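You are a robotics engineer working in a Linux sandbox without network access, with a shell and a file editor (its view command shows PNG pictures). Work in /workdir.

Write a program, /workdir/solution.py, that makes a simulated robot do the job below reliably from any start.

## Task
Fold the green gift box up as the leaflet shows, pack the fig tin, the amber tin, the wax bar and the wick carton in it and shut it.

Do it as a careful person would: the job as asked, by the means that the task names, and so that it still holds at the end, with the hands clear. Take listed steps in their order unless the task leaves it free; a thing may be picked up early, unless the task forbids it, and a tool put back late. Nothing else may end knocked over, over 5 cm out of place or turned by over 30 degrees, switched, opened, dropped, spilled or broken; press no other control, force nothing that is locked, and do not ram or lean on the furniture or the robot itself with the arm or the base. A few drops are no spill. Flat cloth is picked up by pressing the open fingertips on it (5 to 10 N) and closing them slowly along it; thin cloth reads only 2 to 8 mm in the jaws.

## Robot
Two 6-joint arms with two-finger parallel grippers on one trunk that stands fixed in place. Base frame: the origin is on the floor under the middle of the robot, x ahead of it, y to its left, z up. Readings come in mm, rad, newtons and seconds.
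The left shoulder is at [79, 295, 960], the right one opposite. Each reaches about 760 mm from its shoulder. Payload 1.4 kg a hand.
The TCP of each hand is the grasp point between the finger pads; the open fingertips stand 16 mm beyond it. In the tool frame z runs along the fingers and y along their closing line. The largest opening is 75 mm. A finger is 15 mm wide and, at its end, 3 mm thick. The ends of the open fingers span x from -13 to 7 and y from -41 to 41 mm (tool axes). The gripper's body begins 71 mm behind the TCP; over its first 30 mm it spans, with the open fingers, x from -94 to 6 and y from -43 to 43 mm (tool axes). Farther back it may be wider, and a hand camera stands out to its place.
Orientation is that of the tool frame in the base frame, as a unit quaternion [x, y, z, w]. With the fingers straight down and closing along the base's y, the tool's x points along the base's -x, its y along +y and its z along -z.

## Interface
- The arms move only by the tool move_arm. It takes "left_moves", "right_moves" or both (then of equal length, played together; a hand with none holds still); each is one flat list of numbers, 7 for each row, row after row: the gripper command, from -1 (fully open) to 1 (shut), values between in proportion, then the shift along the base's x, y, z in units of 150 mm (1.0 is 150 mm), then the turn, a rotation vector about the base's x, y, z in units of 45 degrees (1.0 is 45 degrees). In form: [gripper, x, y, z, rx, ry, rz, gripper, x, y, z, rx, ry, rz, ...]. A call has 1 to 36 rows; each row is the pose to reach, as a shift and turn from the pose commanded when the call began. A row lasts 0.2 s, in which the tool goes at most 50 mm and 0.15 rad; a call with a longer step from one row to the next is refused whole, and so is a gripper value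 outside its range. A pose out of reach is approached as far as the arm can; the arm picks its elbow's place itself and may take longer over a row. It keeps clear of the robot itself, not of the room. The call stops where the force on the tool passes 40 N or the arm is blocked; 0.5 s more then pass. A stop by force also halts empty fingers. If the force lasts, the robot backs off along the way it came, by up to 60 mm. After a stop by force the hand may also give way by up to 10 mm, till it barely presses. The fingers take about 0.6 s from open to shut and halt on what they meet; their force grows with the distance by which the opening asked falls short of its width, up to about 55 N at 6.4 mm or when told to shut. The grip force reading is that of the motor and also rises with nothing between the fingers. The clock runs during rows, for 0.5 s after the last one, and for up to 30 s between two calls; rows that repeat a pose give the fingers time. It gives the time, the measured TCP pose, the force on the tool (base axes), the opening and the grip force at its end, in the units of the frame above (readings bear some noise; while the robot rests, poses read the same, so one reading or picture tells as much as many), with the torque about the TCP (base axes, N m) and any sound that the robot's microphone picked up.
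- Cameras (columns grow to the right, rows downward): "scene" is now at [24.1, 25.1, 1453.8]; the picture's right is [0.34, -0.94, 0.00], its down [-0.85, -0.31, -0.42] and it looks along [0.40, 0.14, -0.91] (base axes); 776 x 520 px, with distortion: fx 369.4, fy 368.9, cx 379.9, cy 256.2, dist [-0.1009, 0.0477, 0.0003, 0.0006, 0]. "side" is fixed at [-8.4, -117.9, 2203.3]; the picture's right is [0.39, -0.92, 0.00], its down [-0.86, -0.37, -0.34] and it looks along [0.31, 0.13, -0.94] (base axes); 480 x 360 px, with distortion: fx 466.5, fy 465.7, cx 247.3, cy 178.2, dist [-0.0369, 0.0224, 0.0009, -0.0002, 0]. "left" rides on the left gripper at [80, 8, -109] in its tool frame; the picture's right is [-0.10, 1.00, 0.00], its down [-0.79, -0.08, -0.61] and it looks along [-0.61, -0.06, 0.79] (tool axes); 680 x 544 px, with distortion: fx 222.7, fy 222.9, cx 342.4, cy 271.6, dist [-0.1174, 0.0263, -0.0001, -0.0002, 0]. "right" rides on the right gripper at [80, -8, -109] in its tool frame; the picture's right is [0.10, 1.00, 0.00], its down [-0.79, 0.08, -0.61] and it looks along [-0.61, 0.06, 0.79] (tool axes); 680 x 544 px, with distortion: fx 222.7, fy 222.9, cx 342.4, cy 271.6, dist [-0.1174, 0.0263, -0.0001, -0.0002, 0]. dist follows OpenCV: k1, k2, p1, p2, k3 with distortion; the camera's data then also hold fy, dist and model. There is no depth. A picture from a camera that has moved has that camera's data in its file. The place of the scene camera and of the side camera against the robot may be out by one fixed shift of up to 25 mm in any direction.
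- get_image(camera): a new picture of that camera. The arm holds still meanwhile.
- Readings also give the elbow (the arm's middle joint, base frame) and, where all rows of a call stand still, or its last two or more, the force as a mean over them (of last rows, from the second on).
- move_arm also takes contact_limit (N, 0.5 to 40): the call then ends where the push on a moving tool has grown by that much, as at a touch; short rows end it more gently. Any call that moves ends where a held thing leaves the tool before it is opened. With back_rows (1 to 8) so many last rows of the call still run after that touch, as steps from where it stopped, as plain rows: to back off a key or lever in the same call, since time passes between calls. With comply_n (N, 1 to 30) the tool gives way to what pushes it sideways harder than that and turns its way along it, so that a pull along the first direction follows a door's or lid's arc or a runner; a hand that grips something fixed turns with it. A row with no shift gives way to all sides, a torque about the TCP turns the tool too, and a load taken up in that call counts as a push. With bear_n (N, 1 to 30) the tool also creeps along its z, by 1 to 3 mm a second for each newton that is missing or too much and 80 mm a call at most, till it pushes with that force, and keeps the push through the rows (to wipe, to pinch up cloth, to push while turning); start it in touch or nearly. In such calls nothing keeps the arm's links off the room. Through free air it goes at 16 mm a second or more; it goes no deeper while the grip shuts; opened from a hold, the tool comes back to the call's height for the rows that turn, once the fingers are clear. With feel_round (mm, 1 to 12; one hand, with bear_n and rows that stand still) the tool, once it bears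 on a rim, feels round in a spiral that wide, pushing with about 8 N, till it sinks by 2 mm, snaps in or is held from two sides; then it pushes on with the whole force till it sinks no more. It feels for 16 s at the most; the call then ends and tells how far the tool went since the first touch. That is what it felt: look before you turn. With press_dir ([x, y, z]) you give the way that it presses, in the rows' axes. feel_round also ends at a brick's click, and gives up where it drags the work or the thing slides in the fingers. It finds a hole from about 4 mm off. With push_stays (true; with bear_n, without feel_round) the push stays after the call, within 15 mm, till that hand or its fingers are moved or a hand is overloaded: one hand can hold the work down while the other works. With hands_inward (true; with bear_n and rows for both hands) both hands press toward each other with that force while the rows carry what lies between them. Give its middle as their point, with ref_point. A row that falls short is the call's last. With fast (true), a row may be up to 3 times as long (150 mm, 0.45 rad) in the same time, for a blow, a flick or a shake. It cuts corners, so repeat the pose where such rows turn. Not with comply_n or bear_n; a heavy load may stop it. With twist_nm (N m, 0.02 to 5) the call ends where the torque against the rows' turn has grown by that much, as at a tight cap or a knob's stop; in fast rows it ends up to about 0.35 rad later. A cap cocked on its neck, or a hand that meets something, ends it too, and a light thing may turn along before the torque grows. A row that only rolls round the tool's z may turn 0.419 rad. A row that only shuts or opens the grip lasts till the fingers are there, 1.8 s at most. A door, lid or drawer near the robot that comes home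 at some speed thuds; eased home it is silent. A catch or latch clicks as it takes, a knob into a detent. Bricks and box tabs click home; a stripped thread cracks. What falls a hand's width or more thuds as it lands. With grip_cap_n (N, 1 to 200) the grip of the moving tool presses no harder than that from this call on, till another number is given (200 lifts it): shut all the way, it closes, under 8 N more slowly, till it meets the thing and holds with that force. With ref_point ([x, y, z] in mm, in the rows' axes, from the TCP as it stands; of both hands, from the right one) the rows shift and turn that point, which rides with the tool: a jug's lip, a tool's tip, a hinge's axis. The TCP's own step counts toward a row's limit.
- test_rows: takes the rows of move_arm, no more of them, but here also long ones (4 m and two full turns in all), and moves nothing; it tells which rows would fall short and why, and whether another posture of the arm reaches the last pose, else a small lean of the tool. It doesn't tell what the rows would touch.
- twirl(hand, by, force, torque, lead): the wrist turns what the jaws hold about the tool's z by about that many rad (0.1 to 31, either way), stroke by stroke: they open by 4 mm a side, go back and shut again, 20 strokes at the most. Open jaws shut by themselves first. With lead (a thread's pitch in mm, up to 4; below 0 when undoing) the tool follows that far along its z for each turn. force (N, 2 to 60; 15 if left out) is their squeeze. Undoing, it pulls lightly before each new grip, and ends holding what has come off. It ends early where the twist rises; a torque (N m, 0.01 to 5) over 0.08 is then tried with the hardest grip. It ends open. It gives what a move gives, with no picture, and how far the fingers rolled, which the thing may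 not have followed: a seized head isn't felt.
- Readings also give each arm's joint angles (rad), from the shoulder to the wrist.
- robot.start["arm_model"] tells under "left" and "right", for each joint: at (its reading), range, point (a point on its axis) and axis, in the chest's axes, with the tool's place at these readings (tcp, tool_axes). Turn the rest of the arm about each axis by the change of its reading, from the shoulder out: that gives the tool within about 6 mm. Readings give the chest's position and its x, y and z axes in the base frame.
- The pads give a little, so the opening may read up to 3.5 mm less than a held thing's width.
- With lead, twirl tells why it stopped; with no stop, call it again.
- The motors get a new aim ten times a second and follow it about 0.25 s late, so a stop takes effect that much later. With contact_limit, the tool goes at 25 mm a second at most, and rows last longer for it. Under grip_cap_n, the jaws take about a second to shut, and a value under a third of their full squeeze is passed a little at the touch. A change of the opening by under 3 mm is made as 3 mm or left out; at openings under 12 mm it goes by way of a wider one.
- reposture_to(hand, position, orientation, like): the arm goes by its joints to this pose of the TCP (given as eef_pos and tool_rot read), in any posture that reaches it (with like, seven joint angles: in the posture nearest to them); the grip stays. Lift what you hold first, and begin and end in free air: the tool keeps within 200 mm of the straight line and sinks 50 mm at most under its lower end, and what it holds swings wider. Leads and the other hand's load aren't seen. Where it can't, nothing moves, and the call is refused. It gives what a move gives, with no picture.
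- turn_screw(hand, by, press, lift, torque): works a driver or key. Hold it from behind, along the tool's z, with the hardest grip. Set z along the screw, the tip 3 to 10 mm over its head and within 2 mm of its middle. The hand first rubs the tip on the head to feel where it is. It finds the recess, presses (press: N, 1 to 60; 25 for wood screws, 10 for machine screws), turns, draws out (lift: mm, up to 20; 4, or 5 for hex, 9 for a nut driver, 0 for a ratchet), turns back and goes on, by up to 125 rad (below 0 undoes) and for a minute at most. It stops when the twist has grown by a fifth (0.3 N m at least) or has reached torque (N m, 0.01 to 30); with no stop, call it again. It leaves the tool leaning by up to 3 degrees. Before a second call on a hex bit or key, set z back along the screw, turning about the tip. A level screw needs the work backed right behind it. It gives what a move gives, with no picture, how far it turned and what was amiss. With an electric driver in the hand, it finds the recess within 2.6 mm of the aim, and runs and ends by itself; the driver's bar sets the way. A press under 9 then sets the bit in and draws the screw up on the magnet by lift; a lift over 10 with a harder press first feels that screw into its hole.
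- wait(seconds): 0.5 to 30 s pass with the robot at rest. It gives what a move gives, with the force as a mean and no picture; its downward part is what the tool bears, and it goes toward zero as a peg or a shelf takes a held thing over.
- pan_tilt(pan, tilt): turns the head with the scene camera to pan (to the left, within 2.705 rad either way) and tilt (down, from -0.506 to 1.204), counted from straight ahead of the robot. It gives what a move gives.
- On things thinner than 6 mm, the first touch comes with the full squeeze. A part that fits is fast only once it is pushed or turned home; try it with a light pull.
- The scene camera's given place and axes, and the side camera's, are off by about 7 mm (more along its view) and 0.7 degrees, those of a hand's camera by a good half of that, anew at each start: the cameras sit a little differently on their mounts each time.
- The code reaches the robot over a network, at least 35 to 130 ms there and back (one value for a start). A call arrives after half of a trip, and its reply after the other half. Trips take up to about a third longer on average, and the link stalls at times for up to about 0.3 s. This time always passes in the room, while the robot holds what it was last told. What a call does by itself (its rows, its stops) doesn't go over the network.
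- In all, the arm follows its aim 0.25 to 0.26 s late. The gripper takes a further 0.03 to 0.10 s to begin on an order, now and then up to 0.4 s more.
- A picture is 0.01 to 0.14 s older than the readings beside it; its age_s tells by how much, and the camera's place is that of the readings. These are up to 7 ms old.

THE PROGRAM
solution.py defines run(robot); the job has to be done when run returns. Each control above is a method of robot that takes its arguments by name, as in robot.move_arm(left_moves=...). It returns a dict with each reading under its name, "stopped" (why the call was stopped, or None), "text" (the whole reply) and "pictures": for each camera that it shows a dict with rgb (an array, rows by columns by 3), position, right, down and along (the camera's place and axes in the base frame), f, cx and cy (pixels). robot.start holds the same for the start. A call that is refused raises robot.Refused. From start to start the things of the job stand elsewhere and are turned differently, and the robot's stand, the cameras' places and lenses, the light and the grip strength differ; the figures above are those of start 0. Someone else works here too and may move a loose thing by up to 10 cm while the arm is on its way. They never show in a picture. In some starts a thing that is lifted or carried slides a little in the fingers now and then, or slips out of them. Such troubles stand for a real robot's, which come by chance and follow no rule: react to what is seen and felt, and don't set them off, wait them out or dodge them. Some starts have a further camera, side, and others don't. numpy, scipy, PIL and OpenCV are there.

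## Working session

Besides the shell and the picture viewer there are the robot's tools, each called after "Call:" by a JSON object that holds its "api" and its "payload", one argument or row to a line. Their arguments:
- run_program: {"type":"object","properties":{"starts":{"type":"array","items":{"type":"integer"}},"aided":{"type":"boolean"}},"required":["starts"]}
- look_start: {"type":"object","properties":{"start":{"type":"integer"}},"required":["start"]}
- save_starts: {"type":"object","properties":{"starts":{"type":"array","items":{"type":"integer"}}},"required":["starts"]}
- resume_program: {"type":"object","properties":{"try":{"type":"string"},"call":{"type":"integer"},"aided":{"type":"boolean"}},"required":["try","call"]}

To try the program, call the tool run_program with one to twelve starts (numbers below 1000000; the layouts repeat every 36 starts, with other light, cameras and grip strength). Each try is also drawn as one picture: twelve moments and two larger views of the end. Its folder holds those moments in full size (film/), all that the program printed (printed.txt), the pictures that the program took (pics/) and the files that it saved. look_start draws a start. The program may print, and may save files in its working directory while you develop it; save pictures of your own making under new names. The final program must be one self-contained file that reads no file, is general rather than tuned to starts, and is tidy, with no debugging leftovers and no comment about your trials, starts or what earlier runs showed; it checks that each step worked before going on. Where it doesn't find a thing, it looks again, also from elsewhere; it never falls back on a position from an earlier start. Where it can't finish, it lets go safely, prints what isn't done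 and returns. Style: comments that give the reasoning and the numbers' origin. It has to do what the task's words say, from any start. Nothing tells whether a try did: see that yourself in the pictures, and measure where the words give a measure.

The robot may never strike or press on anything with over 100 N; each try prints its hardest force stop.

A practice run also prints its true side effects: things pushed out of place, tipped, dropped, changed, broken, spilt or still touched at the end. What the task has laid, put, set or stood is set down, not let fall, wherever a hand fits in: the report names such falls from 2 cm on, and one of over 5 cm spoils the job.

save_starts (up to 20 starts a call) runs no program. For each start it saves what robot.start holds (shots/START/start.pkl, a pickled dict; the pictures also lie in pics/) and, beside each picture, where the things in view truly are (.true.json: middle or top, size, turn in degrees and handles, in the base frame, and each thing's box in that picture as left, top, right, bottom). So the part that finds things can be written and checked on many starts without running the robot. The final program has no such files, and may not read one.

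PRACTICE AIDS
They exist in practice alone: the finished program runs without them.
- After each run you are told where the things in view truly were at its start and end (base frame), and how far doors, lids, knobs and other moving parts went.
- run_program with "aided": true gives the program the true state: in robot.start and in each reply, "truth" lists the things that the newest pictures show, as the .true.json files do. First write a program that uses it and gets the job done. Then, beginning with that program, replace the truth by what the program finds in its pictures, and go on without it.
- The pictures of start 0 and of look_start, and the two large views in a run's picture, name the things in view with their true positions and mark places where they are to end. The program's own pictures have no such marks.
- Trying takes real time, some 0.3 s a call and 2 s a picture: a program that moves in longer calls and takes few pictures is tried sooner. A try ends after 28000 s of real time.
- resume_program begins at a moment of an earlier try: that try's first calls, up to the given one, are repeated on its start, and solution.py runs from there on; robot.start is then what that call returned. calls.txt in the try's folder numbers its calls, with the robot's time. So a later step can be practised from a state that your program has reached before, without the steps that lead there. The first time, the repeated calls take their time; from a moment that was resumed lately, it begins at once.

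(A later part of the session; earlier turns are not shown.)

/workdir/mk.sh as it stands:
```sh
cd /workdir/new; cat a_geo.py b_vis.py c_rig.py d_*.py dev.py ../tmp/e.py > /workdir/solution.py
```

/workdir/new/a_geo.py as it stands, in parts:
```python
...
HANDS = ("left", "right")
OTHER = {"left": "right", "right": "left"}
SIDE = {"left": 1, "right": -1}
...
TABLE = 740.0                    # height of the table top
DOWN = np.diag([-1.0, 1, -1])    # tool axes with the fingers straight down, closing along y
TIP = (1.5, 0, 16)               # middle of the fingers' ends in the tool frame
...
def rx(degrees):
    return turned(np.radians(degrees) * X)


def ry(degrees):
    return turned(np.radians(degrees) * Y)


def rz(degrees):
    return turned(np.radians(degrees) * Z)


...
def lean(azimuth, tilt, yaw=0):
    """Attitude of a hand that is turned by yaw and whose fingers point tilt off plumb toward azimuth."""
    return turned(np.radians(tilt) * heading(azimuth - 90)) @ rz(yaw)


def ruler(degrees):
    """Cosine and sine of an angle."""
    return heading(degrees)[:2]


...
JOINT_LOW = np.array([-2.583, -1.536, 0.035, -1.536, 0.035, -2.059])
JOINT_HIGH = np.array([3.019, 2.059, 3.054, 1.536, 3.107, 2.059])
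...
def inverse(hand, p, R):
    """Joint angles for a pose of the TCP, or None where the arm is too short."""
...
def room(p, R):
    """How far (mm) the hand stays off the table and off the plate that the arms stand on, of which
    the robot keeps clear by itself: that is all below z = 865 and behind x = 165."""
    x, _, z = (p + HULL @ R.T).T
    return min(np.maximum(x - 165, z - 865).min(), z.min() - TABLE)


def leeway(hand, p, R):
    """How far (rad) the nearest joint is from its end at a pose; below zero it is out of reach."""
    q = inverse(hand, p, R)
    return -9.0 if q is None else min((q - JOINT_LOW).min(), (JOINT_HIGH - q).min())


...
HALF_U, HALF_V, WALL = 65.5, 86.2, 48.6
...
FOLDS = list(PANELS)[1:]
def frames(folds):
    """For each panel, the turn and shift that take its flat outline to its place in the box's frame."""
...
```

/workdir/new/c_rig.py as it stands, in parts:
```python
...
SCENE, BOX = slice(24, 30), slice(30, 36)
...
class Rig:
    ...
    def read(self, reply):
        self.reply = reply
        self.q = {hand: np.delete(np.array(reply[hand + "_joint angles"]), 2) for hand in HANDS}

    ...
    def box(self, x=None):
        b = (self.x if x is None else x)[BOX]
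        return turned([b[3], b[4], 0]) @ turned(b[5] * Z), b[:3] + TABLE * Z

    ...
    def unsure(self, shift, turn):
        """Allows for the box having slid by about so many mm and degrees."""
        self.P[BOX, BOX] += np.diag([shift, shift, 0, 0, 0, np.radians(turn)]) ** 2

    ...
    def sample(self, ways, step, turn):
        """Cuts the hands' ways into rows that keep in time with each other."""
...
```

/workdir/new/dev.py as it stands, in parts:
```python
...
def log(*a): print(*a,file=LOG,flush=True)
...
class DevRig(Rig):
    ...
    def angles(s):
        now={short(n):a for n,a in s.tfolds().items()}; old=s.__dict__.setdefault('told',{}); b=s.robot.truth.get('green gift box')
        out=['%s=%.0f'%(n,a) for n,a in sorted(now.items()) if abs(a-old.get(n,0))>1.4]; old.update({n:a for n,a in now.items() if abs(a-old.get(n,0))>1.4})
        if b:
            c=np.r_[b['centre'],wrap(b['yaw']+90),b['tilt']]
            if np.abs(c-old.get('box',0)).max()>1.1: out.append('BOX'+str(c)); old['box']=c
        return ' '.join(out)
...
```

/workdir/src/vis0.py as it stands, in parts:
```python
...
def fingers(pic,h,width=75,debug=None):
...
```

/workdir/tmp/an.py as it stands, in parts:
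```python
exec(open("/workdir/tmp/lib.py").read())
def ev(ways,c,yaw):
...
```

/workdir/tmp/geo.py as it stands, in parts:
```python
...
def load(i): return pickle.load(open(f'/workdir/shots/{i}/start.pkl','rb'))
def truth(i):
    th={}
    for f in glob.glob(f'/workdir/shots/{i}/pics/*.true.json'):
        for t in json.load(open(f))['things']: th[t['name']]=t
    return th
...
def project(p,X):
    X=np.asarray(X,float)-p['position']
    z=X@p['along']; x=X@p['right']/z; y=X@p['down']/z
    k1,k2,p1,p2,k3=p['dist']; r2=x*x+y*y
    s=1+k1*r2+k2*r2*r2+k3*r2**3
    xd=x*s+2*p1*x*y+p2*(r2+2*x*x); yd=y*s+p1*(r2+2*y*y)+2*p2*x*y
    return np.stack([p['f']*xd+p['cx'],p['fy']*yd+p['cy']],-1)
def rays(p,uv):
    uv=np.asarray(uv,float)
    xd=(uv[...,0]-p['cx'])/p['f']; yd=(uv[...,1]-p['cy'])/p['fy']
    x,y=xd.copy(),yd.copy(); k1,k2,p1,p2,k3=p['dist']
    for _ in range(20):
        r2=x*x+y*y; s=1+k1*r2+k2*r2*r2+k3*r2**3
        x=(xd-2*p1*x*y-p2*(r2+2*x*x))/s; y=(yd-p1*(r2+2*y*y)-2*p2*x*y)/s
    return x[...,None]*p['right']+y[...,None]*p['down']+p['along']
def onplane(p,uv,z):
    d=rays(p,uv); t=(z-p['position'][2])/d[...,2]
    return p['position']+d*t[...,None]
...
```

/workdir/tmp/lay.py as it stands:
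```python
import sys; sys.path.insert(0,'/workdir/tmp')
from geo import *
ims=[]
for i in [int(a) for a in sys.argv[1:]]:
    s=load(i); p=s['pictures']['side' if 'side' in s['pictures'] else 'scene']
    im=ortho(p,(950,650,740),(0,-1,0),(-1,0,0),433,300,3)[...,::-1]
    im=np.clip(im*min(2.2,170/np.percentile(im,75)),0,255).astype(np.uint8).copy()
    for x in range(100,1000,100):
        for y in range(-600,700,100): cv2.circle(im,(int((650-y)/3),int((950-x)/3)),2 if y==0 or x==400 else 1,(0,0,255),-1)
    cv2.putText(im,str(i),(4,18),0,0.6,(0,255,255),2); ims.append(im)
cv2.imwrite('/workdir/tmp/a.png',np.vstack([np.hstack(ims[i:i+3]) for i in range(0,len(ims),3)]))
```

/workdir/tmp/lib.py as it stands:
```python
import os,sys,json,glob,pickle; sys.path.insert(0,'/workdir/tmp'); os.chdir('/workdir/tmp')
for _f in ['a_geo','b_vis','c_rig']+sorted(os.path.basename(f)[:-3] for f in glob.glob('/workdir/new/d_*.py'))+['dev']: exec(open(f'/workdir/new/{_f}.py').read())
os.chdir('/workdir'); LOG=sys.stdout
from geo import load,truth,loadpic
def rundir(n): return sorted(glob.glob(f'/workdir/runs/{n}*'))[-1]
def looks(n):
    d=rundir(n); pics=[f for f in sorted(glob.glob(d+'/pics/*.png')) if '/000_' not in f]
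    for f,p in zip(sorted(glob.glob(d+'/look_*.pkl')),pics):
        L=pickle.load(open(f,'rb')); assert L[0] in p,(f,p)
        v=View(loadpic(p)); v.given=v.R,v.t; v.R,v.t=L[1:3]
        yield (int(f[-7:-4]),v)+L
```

```bash
cd /workdir; cp new/d_steps.py tmp/d_old.py; cat > new/d_steps.py <<'E'
class Hand:
    """One hand of the rig, with a frame of its own on the box: x ahead of the robot, y outward to the
    hand's side, z up. So one description of a way serves both hands and all flaps."""

    def __init__(self, rig, name, turn=0, origin=(0, 0)):
        self.rig, self.name, self.flip = rig, name, np.diag([1.0, SIDE[name], 1])
        self.M = rz(turn) @ self.flip
        self.origin = self.M @ (*origin, 0)

    def at(self, place, attitude, width=None, point=TIP, push=(0, 0, 0)):
        M = self.M
        return self.rig.at(self.origin + M @ place, M @ attitude @ self.flip, width, self.flip @ point, M @ push)

    def go(self, *way, **options):
        self.rig.move({self.name: way}, **options)

    def where(self, point=TIP):
        return (self.rig.where(self.name, self.flip @ point) - self.origin) @ self.M

    def attitude(self):
        return self.M.T @ self.rig.attitude(self.name) @ self.flip

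    def look(self, loose=None):
        return self.rig.look(self.name, loose)

    def grip(self, width):
        """The next move starts with this order to the fingers."""
        p, R, _, wrench = self.rig.aim[self.name]
        self.rig.aim[self.name] = p, R, width, wrench

    def rise(self, height=75):
        (x, y, z), R = self.where(), self.attitude()
        return [self.at((x, y, z), R), self.at((x, y, max(z, height)), R)]

    def park(self):
        self.go(*self.rise(), (np.array([360, SIDE[self.name] * 230, TABLE + 130]), rx(-20 * SIDE[self.name]) @ DOWN, None, np.zeros(6)))


def down(force):
    return 0, 0, -force


def corner(nod, y=0):
    """The part of a fingertip that meets the table when the hand leans forward by nod."""
    return 1.5 + 4.5 * min(nod / 10, 1), y, 16


def hold(hand, x, y, tilt=20, nod=0, force=14):
    R, tip = rx(-tilt) @ ry(-nod), corner(nod)
    hand.go(*hand.rise(), hand.at((x, y, 75), R, 0, tip), hand.at((x, y, 14), R, 0, tip))
    hand.go(hand.at((x, y, 0), R, 0, tip), hand.at((x, y, 0), R, 0, tip, down(force)), step=8)


def pry(hand, edge, nod=0, force=24, cap=12, tilt=26):
    def at(y, z, roll, width, finger, push=0):
        return hand.at((0, y, z), rx(roll) @ ry(-nod), width, corner(nod, finger), down(push))

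    hand.go(*hand.rise(), at(edge + 6, 75, -2, 75, 37.5))
    hand.go(at(edge + 6, 10, -2, 75, 37.5), step=15)
    hand.look()
    y = edge - 34.6
    hand.go(at(y + 1, 0, -2, 75, 0), at(y + 1, 0, -2, 75, 0, 7),
            *(at(y, 0, -2, w, 0, f) for w, f in ((70, 7), (65, 7), (65, 7), (65, force))), step=8, rest=0)
    hand.grip(0)
    y -= 32.5
    hand.go(*(at(y, 0, roll, 0, -31.5, force) for roll in (3, tilt)), rest=3, grip_cap_n=cap)
    hand.grip(75)
    hand.go(at(y, 0, tilt, 75, -31.5), at(y, 50, 10, 75, -31.5), grip_cap_n=200)


def sweep(hand, name, length, peak, nod=0):
    rig, R = hand.rig, rx(-38) @ ry(-nod)
    tip = corner(nod)

    def arc(angle, radius, point, normal=0, radial=0):
        return hand.at(rx(angle) @ (0, radius, 0), R, 0, point, rx(angle) @ (0, -radial, normal))

    hand.go(*hand.rise(), hand.at((0, length + 15, 75), R, 0, tip), hand.at((0, length + 15, 25), R, 0, tip))
    hand.go(hand.at((0, length + 11, 7), R, 0, tip), step=15)
    hand.look({name: 8})
    start = rig.folds[name]
    y = length - 2 - 24 * np.sin(np.radians(start))
    hand.go(hand.at((0, length + 7, 1), R, 0, tip), hand.at((0, y, 1), R, 0, tip), hand.at((0, y, 1), R, 0, tip, (0, -3, 0)), step=5)
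    hand.go(*(arc(a, length, (tip[0], -4.5, 6), 4, 2.5) for a in np.arange(start + 3, 56, 8)), step=8)
    radius = length - 10
    hand.go(*(arc(a, radius, (tip[0], -3, 16), 4) for a in np.linspace(65, peak, 8)), step=10, rest=10)
    hand.go(*(arc(a, radius, tip) for a in np.linspace(peak - 10, 45, 6)), step=15)


def sweep_ear(hand, end, peak=165):
    """end is -1 for the front ear and 1 for the back ear."""
    def arc(angle, off=4, force=0):
        tilt = np.interp(angle, (0, 90, 150), (25, 15, 5))
        R = lean(-70, tilt, -120) if end < 0 else lean(-90, tilt)
        c, s = ruler(angle)
        normal = np.array([end * s, c, 0])
        return np.array([end * (62.7 + 42 * c), 87 - 42 * s, 22]) + off * normal, R, 0, TIP, -force * normal

    (u, v, z), R = arc(0, 24)[:2]
    hand.go(*hand.rise(), hand.at((u, v, 80), R, 0), hand.at((u, v, z), R), step=20)
    hand.go(*(hand.at(*arc(a, 4, 2.5)) for a in np.linspace(10, peak, 15)), step=10, rest=5)
    hand.go(*(hand.at(*arc(a, 8)) for a in range(peak, 49, -20)), step=15)


def drag(hand, spot, attitude, x, y, yaw, force=12):
    """Slides the box to a place in the base frame, with both open fingertips pressed on a spot of it."""
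    rig = hand.rig
    hand.go(*hand.rise(), hand.at((*spot, 75), attitude, 75), hand.at((*spot, 12), attitude))
    way = [hand.at((*spot, 0), attitude), hand.at((*spot, 0), attitude, push=down(force))]
    hand.go(*way, step=8)
    start, goal = rig.x[BOX][[0, 1, 5]], np.array([x, y, np.radians(yaw)])
    way = []
    for f in np.linspace(0, 1, 9)[1:]:
        rig.x[BOX][[0, 1, 5]] = start + f * (goal - start)
        way.append(hand.at((*spot, 0), attitude, push=down(force)))
    hand.go(*way, step=15, turn=0.08)
    rig.unsure(4, 3)
    hand.go(*hand.rise())


def on(name, u, v, off=0, **folds):
    """The place of a point of the flat blank, off mm outside its panel, and the panel's inward normal."""
    R, t = frames({k.replace("_", " "): a for k, a in folds.items()})[name]
    return R @ (u, v, -off) + t, R[:, 2]


def over(rig, x, y, z, yaw, width=None, tilt=20):
    """A waypoint in the base frame for taking a thing: yaw is the way in which the hand leans."""
    R = lean(yaw, tilt, yaw) @ DOWN
    return np.array([x, y, rig.box()[1][2] + z]) - R @ TIP, R, width, np.zeros(6)
E
cat > tmp/dry.py <<'E'
exec(open("/workdir/tmp/lib.py").read())
class Dry(Rig):
    """No robot: tells the least joint leeway and room of all rows."""
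    def __init__(s,x,y,yaw,**folds):
        s.x=np.zeros(36); s.P=np.eye(36); s.x[BOX]=x,y,0,0,0,np.radians(yaw); s.folds={**dict.fromkeys(FOLDS,13.),**{k.replace('_',' '):v for k,v in folds.items()}}
        s.aim={h:(np.array([360,SIDE[h]*230,870.]),rx(-20*SIDE[h])@DOWN,75,np.zeros(6)) for h in HANDS}; s.clear()
    def clear(s): s.m=9; s.rm=999; s.worst=None; s.k=0
    def pose(s,h,x=None): return s.aim[h][:2]
    def look(s,*a,**k): return True
    def picture(s,*a): pass
    def save(s,*a): pass
    def move(s,ways,step=30,turn=.11,**k):
        s.k+=1
        for h,rows in s.sample(ways,40,.3).items():
            for p,R,*_ in rows:
                m=leeway(h,p,R)
                if m<s.m:
                    q=inverse(h,p,R); s.m=m; s.worst='%d%s%s'%(s.k,h[0],'x' if q is None else np.minimum(q-JOINT_LOW,JOINT_HIGH-q).argmin()+1)
                s.rm=min(s.rm,room(p,R))
            if rows: s.aim[h]=rows[-1]
def tab(name,f,poses,**folds):
    out=[]
    for p in poses:
        r=Dry(*p,**folds); f(r); out.append('%5.2f/%-3d %-5s'%(r.m,r.rm,r.worst))
    print('%-16s'%name,*out)
E
cat > tmp/t1.py <<'E'
exec(open("/workdir/tmp/dry.py").read())
P=[(x,0,0) for x in (330,350,370,390,410)]; print(P)
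tab('pry side',lambda r:pry(Hand(r,'left',0,(0,86.2)),48.9),P)
tab('sweep side',lambda r:sweep(Hand(r,'left',0,(0,86.2)),'left side',48.9,160),P)
tab('hold',lambda r:hold(Hand(r,'left'),0,15),P)
tab('front ear',lambda r:sweep_ear(Hand(r,'left'),-1),P)
tab('back ear',lambda r:sweep_ear(Hand(r,'left'),1),P)
tab('hold back',lambda r:hold(Hand(r,'left'),95,15,20,10),P)
tab('hold front',lambda r:hold(Hand(r,'left'),-90,15,20,0),P)
for n in (25,35,45): tab('pry wing %d'%n,lambda r:pry(Hand(r,'left',0,(185,82.1)),40.6,n),P)
for n in (15,25): tab('sweep wing %d'%n,lambda r:sweep(Hand(r,'left',0,(185,82.1)),'left wing',40.6,175,n),P)
for n in (15,25): tab('hold lid %d'%n,lambda r:hold(Hand(r,'left'),170,15,20,n),P)
for yaw in (-90,-75):
  P=[(x,y,yaw) for x in (340,390) for y in (0,50,100)]; print(P)
  tab('pry front',lambda r:pry(Hand(r,'left',90,(0,117)),48.8),P)
  tab('sweep front',lambda r:sweep(Hand(r,'left',90,(0,117)),'inner wall',48.8,100),P)
  tab('hold floor',lambda r:hold(Hand(r,'right',90),0,0),P)
  tab('pry flap',lambda r:pry(Hand(r,'right',90,(0,237.2)),40.1),P)
  tab('sweep flap',lambda r:sweep(Hand(r,'right',90,(0,237.2)),'flap',40.1,175),P)
  tab('hold lid',lambda r:hold(Hand(r,'left',90),0,-150),P)
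E
python3 tmp/t1.py
```

```text
[(330, 0, 0), (350, 0, 0), (370, 0, 0), (390, 0, 0), (410, 0, 0)]
pry side          0.43/55  4l4    0.39/55  4l4    0.34/55  4l4    0.28/55  4l4    0.21/55  4l4  
sweep side        0.65/26  1l4    0.65/26  1l4    0.65/26  1l4    0.65/26  1l4    0.65/26  1l4  
hold              0.65/49  1l4    0.65/49  1l4    0.65/49  1l4    0.65/49  1l4    0.65/49  1l4  
front ear         0.26/-32 1l3    0.31/-16 1l3    0.37/1   1l3    0.43/17  1l3    0.50/37  1l3  
back ear          0.65/65  1l4    0.65/65  1l4    0.60/65  1l4    0.51/65  1l4    0.40/65  1l4  
hold back         0.65/48  1l4    0.65/48  1l4    0.65/48  1l4    0.65/48  1l4    0.65/48  1l4  
hold front        0.65/-18 1l4    0.65/1   1l4    0.65/21  1l4    0.65/41  1l4    0.65/49  1l4  
pry wing 25       0.62/49  4l4    0.52/49  4l4   -9.00/49  4lx   -9.00/49  4lx   -9.00/49  4lx  
pry wing 35       0.65/39  1l4    0.65/39  1l4    0.65/39  1l4    0.65/39  1l4    0.55/39  4l3  
pry wing 45       0.65/14  1l4    0.65/14  1l4    0.65/14  1l4    0.65/14  1l4    0.65/14  1l4  
sweep wing 15     0.65/24  1l4    0.65/24  1l4    0.65/24  1l4    0.65/24  1l4    0.65/24  1l4  
sweep wing 25     0.65/20  1l4    0.65/20  1l4    0.65/20  1l4    0.65/20  1l4    0.65/20  1l4  
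hold lid 15       0.65/47  1l4    0.65/47  1l4    0.65/47  1l4    0.53/47  1l3   -9.00/47  1lx  
hold lid 25       0.65/43  1l4    0.65/43  1l4    0.65/43  1l4    0.65/43  1l4    0.65/43  1l4  
[(340, 0, -90), (340, 50, -90), (340, 100, -90), (390, 0, -90), (390, 50, -90), (390, 100, -90)]
pry front         0.50/55  4l4    0.63/55  4l4    0.65/55  1l4    0.39/55  4l4    0.53/55  4l4    0.65/55  4l4  
sweep front       0.65/26  1l4    0.65/26  1l4    0.65/26  1l4    0.65/26  1l4    0.65/26  1l4    0.58/26  1l4  
hold floor        0.65/49  1r4    0.65/49  1r4    0.65/49  1r4    0.65/49  1r4    0.65/49  1r4    0.64/49  1r4  
pry flap          0.65/55  1r4    0.65/55  1r4    0.53/55  4r4    0.65/55  1r4    0.56/55  4r4    0.42/55  4r4  
sweep flap        0.63/25  1r4    0.65/25  1r4    0.65/25  1r4    0.55/25  1r4    0.65/25  1r4    0.65/25  1r4  
hold lid          0.65/49  1l4    0.65/49  1l4    0.65/49  1l4    0.42/49  1l4    0.64/49  1l4    0.65/49  1l4  
[(340, 0, -75), (340, 50, -75), (340, 100, -75), (390, 0, -75), (390, 50, -75), (390, 100, -75)]
pry front         0.46/42  4l4    0.58/42  4l4    0.65/42  1l4    0.35/55  4l4    0.47/55  4l4    0.58/55  4l4  
sweep front       0.52/10  2l3    0.57/10  3l3    0.64/10  5l3    0.65/26  1l4    0.65/26  1l4    0.65/26  1l4  
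hold floor        0.65/49  1r4    0.65/49  1r4    0.63/49  1r4    0.63/49  1r4    0.55/49  1r4    0.40/49  1r4  
pry flap          0.64/55  1r4    0.62/55  1r4    0.53/55  4r4    0.51/55  1r4    0.48/55  1r4    0.38/55  4r4  
sweep flap        0.27/25  1r4    0.38/25  1r4    0.48/25  1r4    0.06/25  1r4    0.19/25  1r4    0.29/25  1r4  
hold lid          0.65/49  1l4    0.65/49  1l4    0.65/49  1l4    0.45/49  1l4    0.65/49  1l4    0.65/49  1l4  
```

```bash
cd /workdir; cat > tmp/t1.py <<'E'
import sys; sys.path.insert(0,'/workdir/tmp')
from geo import *
ims=[]
for i in (8,3):
    s=load(i); print(list(s['pictures']))
    for n in ('scene','side'):
        if n not in s['pictures']: continue
        p=s['pictures'][n]; c=project(p,[[640,200,850]])[0]; k=3 if n=='scene' else 4
        x0,y0=int(max(0,c[0]-350/k*1.0)),int(max(0,c[1]-260/k)); print(i,n,x0,y0,k)
        im=p['rgb'][y0:y0+600//k,x0:x0+720//k,::-1]; im=cv2.resize(im,None,fx=k,fy=k,interpolation=cv2.INTER_CUBIC)
        o=np.zeros((600,720,3),np.uint8); o[:im.shape[0],:im.shape[1]]=im; ims.append(o)
while len(ims)%2: ims.append(ims[0]*0)
cv2.imwrite('tmp/a.png',np.vstack([np.hstack(ims[i:i+2]) for i in range(0,len(ims),2)]))
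print([i for i in range(36) if 'side' in load(i)['pictures']])
E
python3 tmp/t1.py
```

```text
['scene', 'right', 'left', 'side']
8 scene 151 0 3
8 side 30 88 4
['scene', 'right', 'left', 'side']
3 scene 126 105 3
3 side 53 123 4
[0, 1, 2, 3, 4, 5, 6, 7, 8, 9, 10, 11, 12, 13, 14, 15, 16, 17, 18, 19, 20, 21, 22, 23, 24, 25, 26, 27, 28, 29, 30, 31, 32, 33, 34, 35]
```

View /workdir/tmp/a.png

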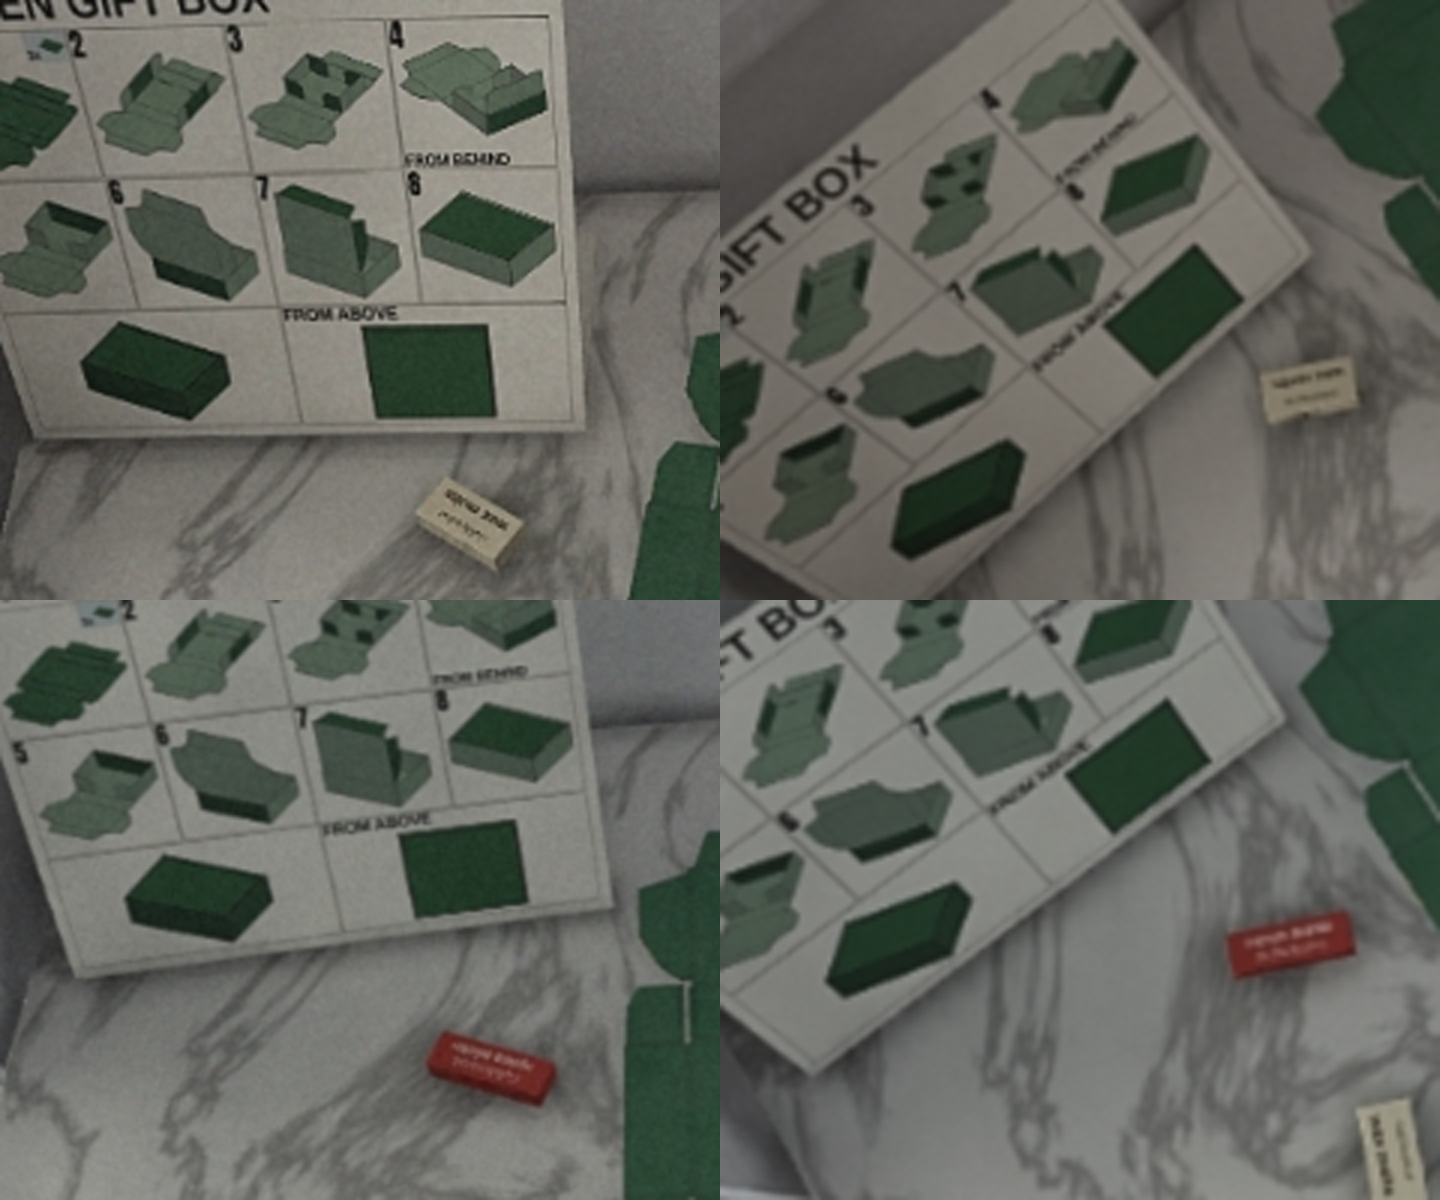

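```bash
cd /workdir; cat > tmp/t1.py <<'E'
import sys; sys.path.insert(0,'/workdir/tmp')
from geo import *
np.set_printoptions(precision=0,suppress=True)
def tri(i,o1,o2,pairs):
    s=load(i); a,b=s['pictures']['scene'],s['pictures']['side']
    for n,(p,q) in pairs.items():
        p=np.array(o1)+(np.array(p)+.5)/3-.5; q=np.array(o2)+(np.array(q)+.5)/4-.5
        d,e=rays(a,p),rays(b,q); t=np.linalg.lstsq(np.c_[d,-e],b['position']-a['position'],rcond=None)[0]
        print(i,n,a['position']+d*t[0],b['position']+e*t[1],'plane',onplane(a,p,740))
tri(8,(151,0),(30,88),{'LR':((584,430),(590,257)),'sTL':((362,324),(383,320)),'sTR':((488,324),(476,244)),'sBR':((496,418),(524,299)),'sBL':((374,417),(439,379)),'gridTR':((548,16),(372,5)),'wax':((446,480),(541,369))})
tri(3,(126,105),(53,123),{'LR':((612,308),(566,120)),'LL':((75,377),(90,474)),'sTL':((400,233),(345,175)),'sTR':((515,220),(449,98)),'sBR':((528,303),(491,162)),'sBL':((416,317),(396,234)),'wick':((440,432),(507,333))})
E
python3 tmp/t1.py; python3 tmp/lay.py 12 13 14 15 16 17 18 19 20 21 22 23 24 25 26 27 28 29 30 31 32 33 34 35; python3 -c "
import cv2; a=cv2.imread('/workdir/tmp/a.png'); import numpy as np; h=a.shape[0]//2; cv2.imwrite('/workdir/tmp/a.png',cv2.resize(np.hstack([a[:h],a[h:]]),None,fx=.7,fy=.7,interpolation=cv2.INTER_AREA))"
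```

```text
8 LR [583.  56. 711.] [578.  66. 708.] plane [562.  54. 740.]
8 sTL [631. 210. 780.] [628. 214. 779.] plane [668. 223. 740.]
8 sTR [624. 119. 783.] [620. 126. 780.] plane [663. 127. 740.]
8 sBR [592. 121. 718.] [588. 127. 716.] plane [575. 118. 740.]
8 sBL [592. 211. 725.] [587. 218. 723.] plane [580. 207. 740.]
8 gridTR [721.  61. 948.] [717.  69. 945.] plane [1011.   87.  740.]
8 wax [537. 156. 719.] [535. 158. 719.] plane [522. 151. 740.]
3 LR [687.  30. 721.] [692.  16. 724.] plane [671.  29. 740.]
3 LL [655. 448. 743.] [662. 438. 743.] plane [658. 450. 740.]
3 sTL [714. 182. 801.] [718. 174. 803.] plane [776. 200. 740.]
3 sTR [721.  95. 796.] [726.  83. 799.] plane [778. 104. 740.]
3 sBR [685.  95. 739.] [690.  83. 742.] plane [685.  95. 740.]
3 sBL [676. 181. 747.] [682. 170. 749.] plane [682. 183. 740.]
3 wick [563. 160. 748.] [570. 145. 750.] plane [568. 161. 740.]
```

View /workdir/tmp/a.png

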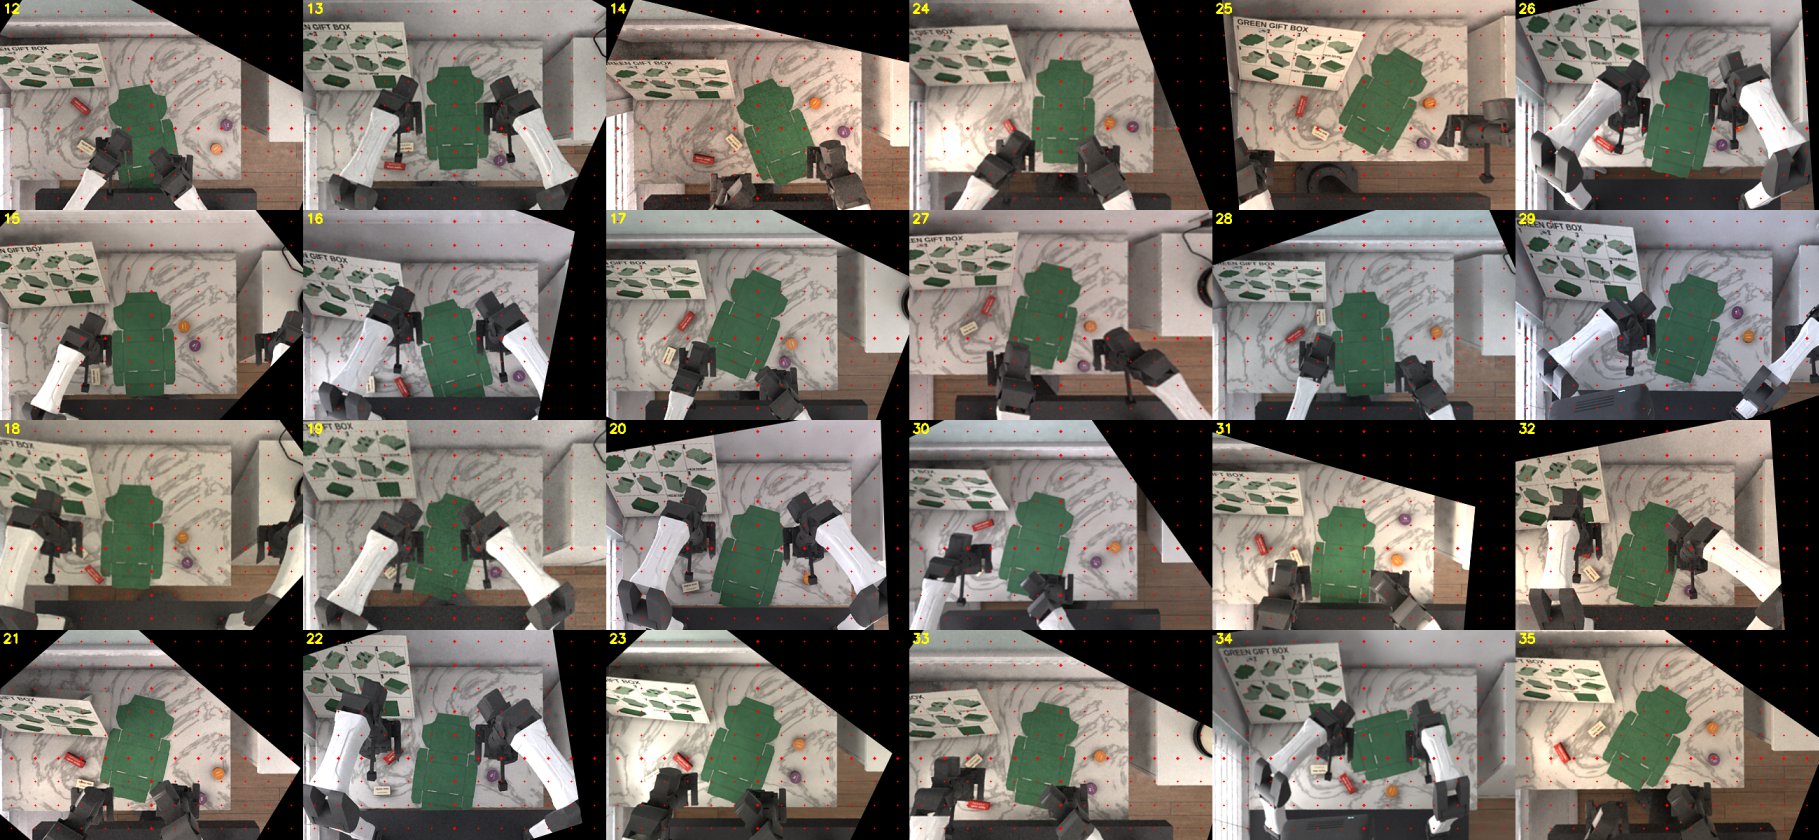

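```bash
cd /workdir; cat > tmp/e_lib.py <<'E'
def best_over(r,h,x,y,yaws,tilt):
    def sc(yaw):
        p,R=over(r,x,y,7,yaw,None,tilt)[:2]; return min(leeway(h,p,R)/.4,room(p,R)/30)
    return max(yaws,key=sc)
def tpark(r,h,*a):
    for k in range(3):
        try: return tpark1(r,h,*a)
        except Blocked: Hand(r,h).grip(60); Hand(r,h).go(*Hand(r,h).rise(),grip_cap_n=200); r.picture(h)
def tpark1(r,h,name,x,y,tilt=20,yaw2=None):
    t=r.robot.truth[name]; H=Hand(r,h); c=np.array(t['centre'][:2])-[14,0]; w=t['size'][1]
    yaw=best_over(r,h,*c,range(-120,121,15) if 'tin' in name else [t['yaw'],t['yaw']+180],tilt)
    if yaw2 is None: yaw2=best_over(r,h,x,y,range(-90,91,15),tilt)
    o=lambda x,y,z,yaw,w=None:over(r,x,y,z,yaw,w,tilt)
    H.go(*H.rise(),o(*c,60,yaw,min(75,w+24))); H.go(o(*c,7,yaw),step=15); H.grip(0); H.go(o(*c,7,yaw),rest=5,grip_cap_n=12,note='grip')
    H.go(o(*c,70,yaw),o(x,y,70,yaw2)); H.go(o(x,y,6,yaw2),step=10); H.grip(w+20); H.go(o(x,y,6,yaw2),o(x,y,6,yaw2),o(x,y,70,yaw2),grip_cap_n=200)
E
cat > tmp/e.py <<'E'
def run(robot):
    r=start(robot,('026','begin')); r.cheat=True; L,R=Hand(r,'left'),Hand(r,'right'); r.quiet=True
    r.picture('scene')
    tpark(r,'left','wick carton',280,450); tpark(r,'left','wax bar',330,380); tpark(r,'right','amber tin',630,-250,30); tpark(r,'right','fig tin',570,-310,25)
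    L.park(); R.park(); r.save('parked'); r.quiet=False
    drag(R,(0,0),np.eye(3),385,0,-30); R.look(); drag(R,(0,0),rz(30),385,0,0); R.look(); R.park(); r.look('scene'); r.save('w0'); r.quiet=True
    for h in HANDS:
        H,O=Hand(r,h,0,(0,HALF_V)),Hand(r,OTHER[h])
        pry(H,48.9); H.park(); r.unsure(2,1); hold(O,0,15); sweep(H,h+' side',48.9,160); H.park(); O.park(); r.unsure(2,1); log(r.angles())
    r.save('sides')
    for h in HANDS:
        H,O=Hand(r,h),Hand(r,OTHER[h])
        hold(O,92,10,15,10); sweep_ear(H,-1); H.park(); hold(O,-85,10,15); sweep_ear(H,1); H.park(); O.park(); r.unsure(2,1); r.look('scene'); log(r.angles())
    r.save('ears'); r.quiet=False
    for h in HANDS:
        H,O=Hand(r,h,0,(188,82.1)),Hand(r,OTHER[h])
        pry(H,40.6,35); H.park(); r.unsure(2,1); hold(O,175,15,20,25); sweep(H,h+' wing',40.6,176,20); H.park(); O.park(); r.unsure(2,1); log(r.angles())
    r.look('scene'); r.save('wings')
E
sed -i 's#dev.py ../tmp/e.py#dev.py ../tmp/e_lib.py ../tmp/e.py#' mk.sh; sh mk.sh
```

```text
(no output)
```

Call:
{"api": "resume_program", "payload": {
  "try": "026_start13",
  "call": 21,
  "aided": true
}}

```text
start 13: the program crashed; ended at 242 s after 92 calls; force stops 0; side effects: gift back is still touched; gift wicks was dropped, not set down; wick carton was let fall 6 cm into its place; picture: runs/032_start13/film.png
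truly, at the start (base frame, mm): green gift box middle [398.0, -27.0, 741.0], turned -88.0 degrees; fig tin middle [269.0, -210.0, 749.0], turned -6.0 degrees; green gift box inside top [400.0, -27.0, 742.0], turned -88.0 degrees; amber tin middle [400.0, -235.0, 749.0], turned 120.0 degrees; wax bar middle [327.0, 194.0, 749.0], turned -88.0 degrees; wick carton middle [246.0, 240.0, 749.0], turned -96.0 degrees; green gift box right side middle [403.0, -138.0, 741.0], turned to -0.0 degrees (shut 90.0, open 0.0); green gift box right front ear middle [311.0, -141.0, 741.0], turned to -0.0 degrees (shut 90.0, open 0.0); green gift box left side middle [394.0, 83.0, 741.0], turned to -0.0 degrees (shut 90.0, open 0.0); green gift box left front ear middle [302.0, 80.0, 741.0], turned to -0.0 degrees (shut 90.0, open 0.0); green gift box right back ear middle [492.0, -134.0, 741.0], turned to 0.0 degrees (shut 90.0, open 0.0); green gift box front wall middle [308.0, -31.0, 741.0], turned to -0.0 degrees (shut 90.0, open 0.0); green gift box left back ear middle [483.0, 87.0, 741.0], turned to 0.0 degrees (shut 90.0, open 0.0); green gift box wall top middle [281.0, -32.0, 741.0], turned to -0.0 degrees (shut 90.0, open 0.0); green gift box inner wall middle [254.0, -33.0, 741.0], turned to -0.0 degrees (shut 90.0, open 0.0); green gift box back wall middle [488.0, -24.0, 741.0], turned to -0.0 degrees (shut 90.0, open 0.0)
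truly, at the end (base frame, mm): green gift box middle [398.0, -27.0, 741.0], turned -88.0 degrees; fig tin middle [577.0, -306.0, 749.0], turned -156.0 degrees; green gift box inside top [399.0, -27.0, 742.0], turned -88.0 degrees; amber tin middle [639.0, -250.0, 749.0], turned 136.0 degrees; wax bar middle [343.0, 375.0, 749.0], turned 90.0 degrees; wick carton middle [257.0, 264.0, 749.0], turned -120.0 degrees; green gift box back wall middle [488.0, -24.0, 741.0], turned to -0.0 degrees (shut 90.0, open 0.0); green gift box right back ear middle [490.0, -117.0, 764.0], turned to -6.3 degrees (shut 90.0, open 0.0); green gift box lid middle [573.0, -20.0, 741.0], turned to 0.0 degrees (shut 90.0, open 0.0); green gift box left back ear middle [483.0, 74.0, 763.0], turned to -7.7 degrees (shut 90.0, open 0.0); green gift box right side middle [401.0, -118.0, 765.0], turned to 79.1 degrees (shut 90.0, open 0.0); green gift box right lid wing middle [580.0, -121.0, 741.0], turned to 0.0 degrees (shut 90.0, open 0.0); green gift box left side middle [394.0, 67.0, 764.0], turned to 71.3 degrees (shut 90.0, open 0.0); green gift box left lid wing middle [572.0, 80.0, 741.0], turned to 0.0 degrees (shut 90.0, open 0.0); green gift box lid flap middle [654.0, -17.0, 741.0], turned to -0.0 degrees (shut 90.0, open 0.0); green gift box left front ear middle [331.0, 37.0, 773.0], turned to 87.0 degrees (shut 90.0, open 0.0)
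truly, parts that move: green gift box right side turns from 90 (shut) to 0 (open) degrees: -0 at the start, -0 to 145.1 on the way, 79.1 at the end; green gift box right front ear turns from 90 (shut) to 0 (open) degrees: -0 at the start, -20.9 to 0.1 on the way, -6.3 at the end; green gift box left side turns from 90 (shut) to 0 (open) degrees: -0 at the start, -0 to 146.3 on the way, 71.3 at the end; green gift box left front ear turns from 90 (shut) to 0 (open) degrees: -0 at the start, -24.2 to 164.6 on the way, 87 at the end; green gift box right back ear turns from 90 (shut) to 0 (open) degrees: 0 at the start, -20.9 to 0 on the way, -6.3 at the end; green gift box front wall turns from 90 (shut) to 0 (open) degrees: -0 at the start, -0 to -0 on the way, 0 at the end; green gift box left back ear turns from 90 (shut) to 0 (open) degrees: 0 at the start, -24.1 to 0 on the way, -7.7 at the end; green gift box wall top turns from 90 (shut) to 0 (open) degrees: -0 at the start, -0 to -0 on the way, -0 at the end
Traceback (most recent call last):
  File "solution.py", line 862, in run
    hold(O,92,10,15,10); sweep_ear(H,-1); H.park(); hold(O,-85,10,15); sweep_ear(H,1); H.park(); O.park(); r.unsure(2,1); r.look('scene'); log(r.angles())
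                                                    ~~~~^^^^^^^^^^^^^
  File "solution.py", line 685, in hold
    hand.go(*hand.rise(), hand.at((x, y, 75), R, 0, tip), hand.at((x, y, 14), R, 0, tip))
    ~~~~~~~^^^^^^^^^^^^^^^^^^^^^^^^^^^^^^^^^^^^^^^^^^^^^^^^^^^^^^^^^^^^^^^^^^^^^^^^^^^^^^
  File "solution.py", line 650, in go
    self.rig.move({self.name: way}, **options)
    ~~~~~~~~~~~~~^^^^^^^^^^^^^^^^^^^^^^^^^^^^^
  File "solution.py", line 824, in move
    try: Rig.move(s,ways,**kw)
         ~~~~~~~~^^^^^^^^^^^^^
  File "solution.py", line 618, in move
    self.read(self.robot.move_arm(**moves, **options))
              ~~~~~~~~~~~~~~~~~~~^^^^^^^^^^^^^^^^^^^^
  File "solution.py", line 787, in f
    r=getattr(s.r,k)(**kw); s.n+=1; s.take(r); return r
Refused: row 1 steps farther than a row can; nothing moved
```

```bash
cd /workdir; ./L 0 170
```

```text
25 grip l [-140 273 7] is [-144 275 3] F [-1 -0 1] w29.3 g15  BOX[398 -27 741 2 0]
LIMIT left -1.08
26  l [-83 481 70] is [-135 299 69] F [-2 -1 -0] w29.3 g15 ['left SHORT: row 8 (row 8: joint 6 at its end (1 is at the shoulder); short by 12.0 mm and 0.14 rad)'] 
31 grip l [-132 298 7] is [-134 297 7] F [0 1 1] w29.3 g12  
LIMIT left -1.04
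32  l [-83 481 70] is [-131 297 68] F [4 -1 -2] w29.3 g11 ['left SHORT: row 4 (row 4: joint 6 at its end (1 is at the shoulder); short by 12.0 mm and 0.105 rad)'] 
LIMIT left 0.04
LIMIT left 0.04
36  l [-128 296 7] is [-128 296 15] F [0 -1 3] w54.1 g0 ['left SHORT: row 4 (row 4: joint 6 at its end (1 is at the shoulder); short by 8.0 mm and 0.0 rad)'] 
41 grip l [-61 223 7] is [-67 223 3] F [-1 0 1] w35.5 g14  
47 grip r [-6 -208 7] is [-8 -208 5] F [-1 -0 1] w48.3 g15  
53 grip r [-136 -178 7] is [-139 -176 5] F [1 0 1] w48.3 g14  
SAVED parked at call 58
59  r [0 0 12] is [-2 1 12] F [0 0 1] w75.0 g0  
60  r [0 0 0] is [-2 1 -0] F [-1 -2 12] w74.9 g0  
61  r [0 -0 0] is [-12 -25 4] F [2 -0 15] w74.5 g0  
62  r [-12 -25 75] is [-14 -22 72] F [-0 0 -3] w75.0 g0  
   look 63 right FAILED 8/367 moved [0.0 0.0 0.0] box [385 0] -30.0 off [-13.0 27.0 -1.7] -32.0 
64  r [0 0 12] is [-3 -1 12] F [-1 1 1] w75.0 g0  
65  r [0 0 0] is [-1 -2 -0] F [-0 -0 14] w74.9 g0  
66  r [0 -0 0] is [9 -9 0] F [-2 -6 12] w74.9 g0  
67  r [9 -9 75] is [10 -9 74] F [3 2 -2] w75.0 g0  
   look 68 right  197/347 moved [0.2 23.7 -0.6] box [385 -24] 2.5 off [-13.4 2.6 -1.8] 0.5 
69  r [-35 -199 117] is [-35 -201 113] F [0 1 -0] w75.0 g0  
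   look 70 scene  310/313  box [384 -25] 2.5 off [-13.8 2.4 -1.7] 0.5 
SAVED w0 at call 70
   look 73 left  131/289 moved [-0.2 1.8 0.2] box [384 -25] 2.5 off [-13.7 1.6 -1.8] 0.5 
   look 82 left  125/257 moved [4.4 1.5 -0.3] box [382 -27] 2.8 off [-15.9 1.1 -1.5] 0.8 ls=13~1(12)
lbe=-8 lfe=-8 ls=80
   look 91 right  134/305 moved [-1.8 0.8 0.7] box [384 -27] 2.8 off [-13.9 0.8 -1.6] 0.8 
   look 100 right  152/282 moved [5.0 -0.6 1.0] box [382 -26] 2.2 off [-16.2 0.7 -1.5] 0.2 rs=15~1(16)
rbe=-6 rfe=-6 rs=79
SAVED sides at call 106
```

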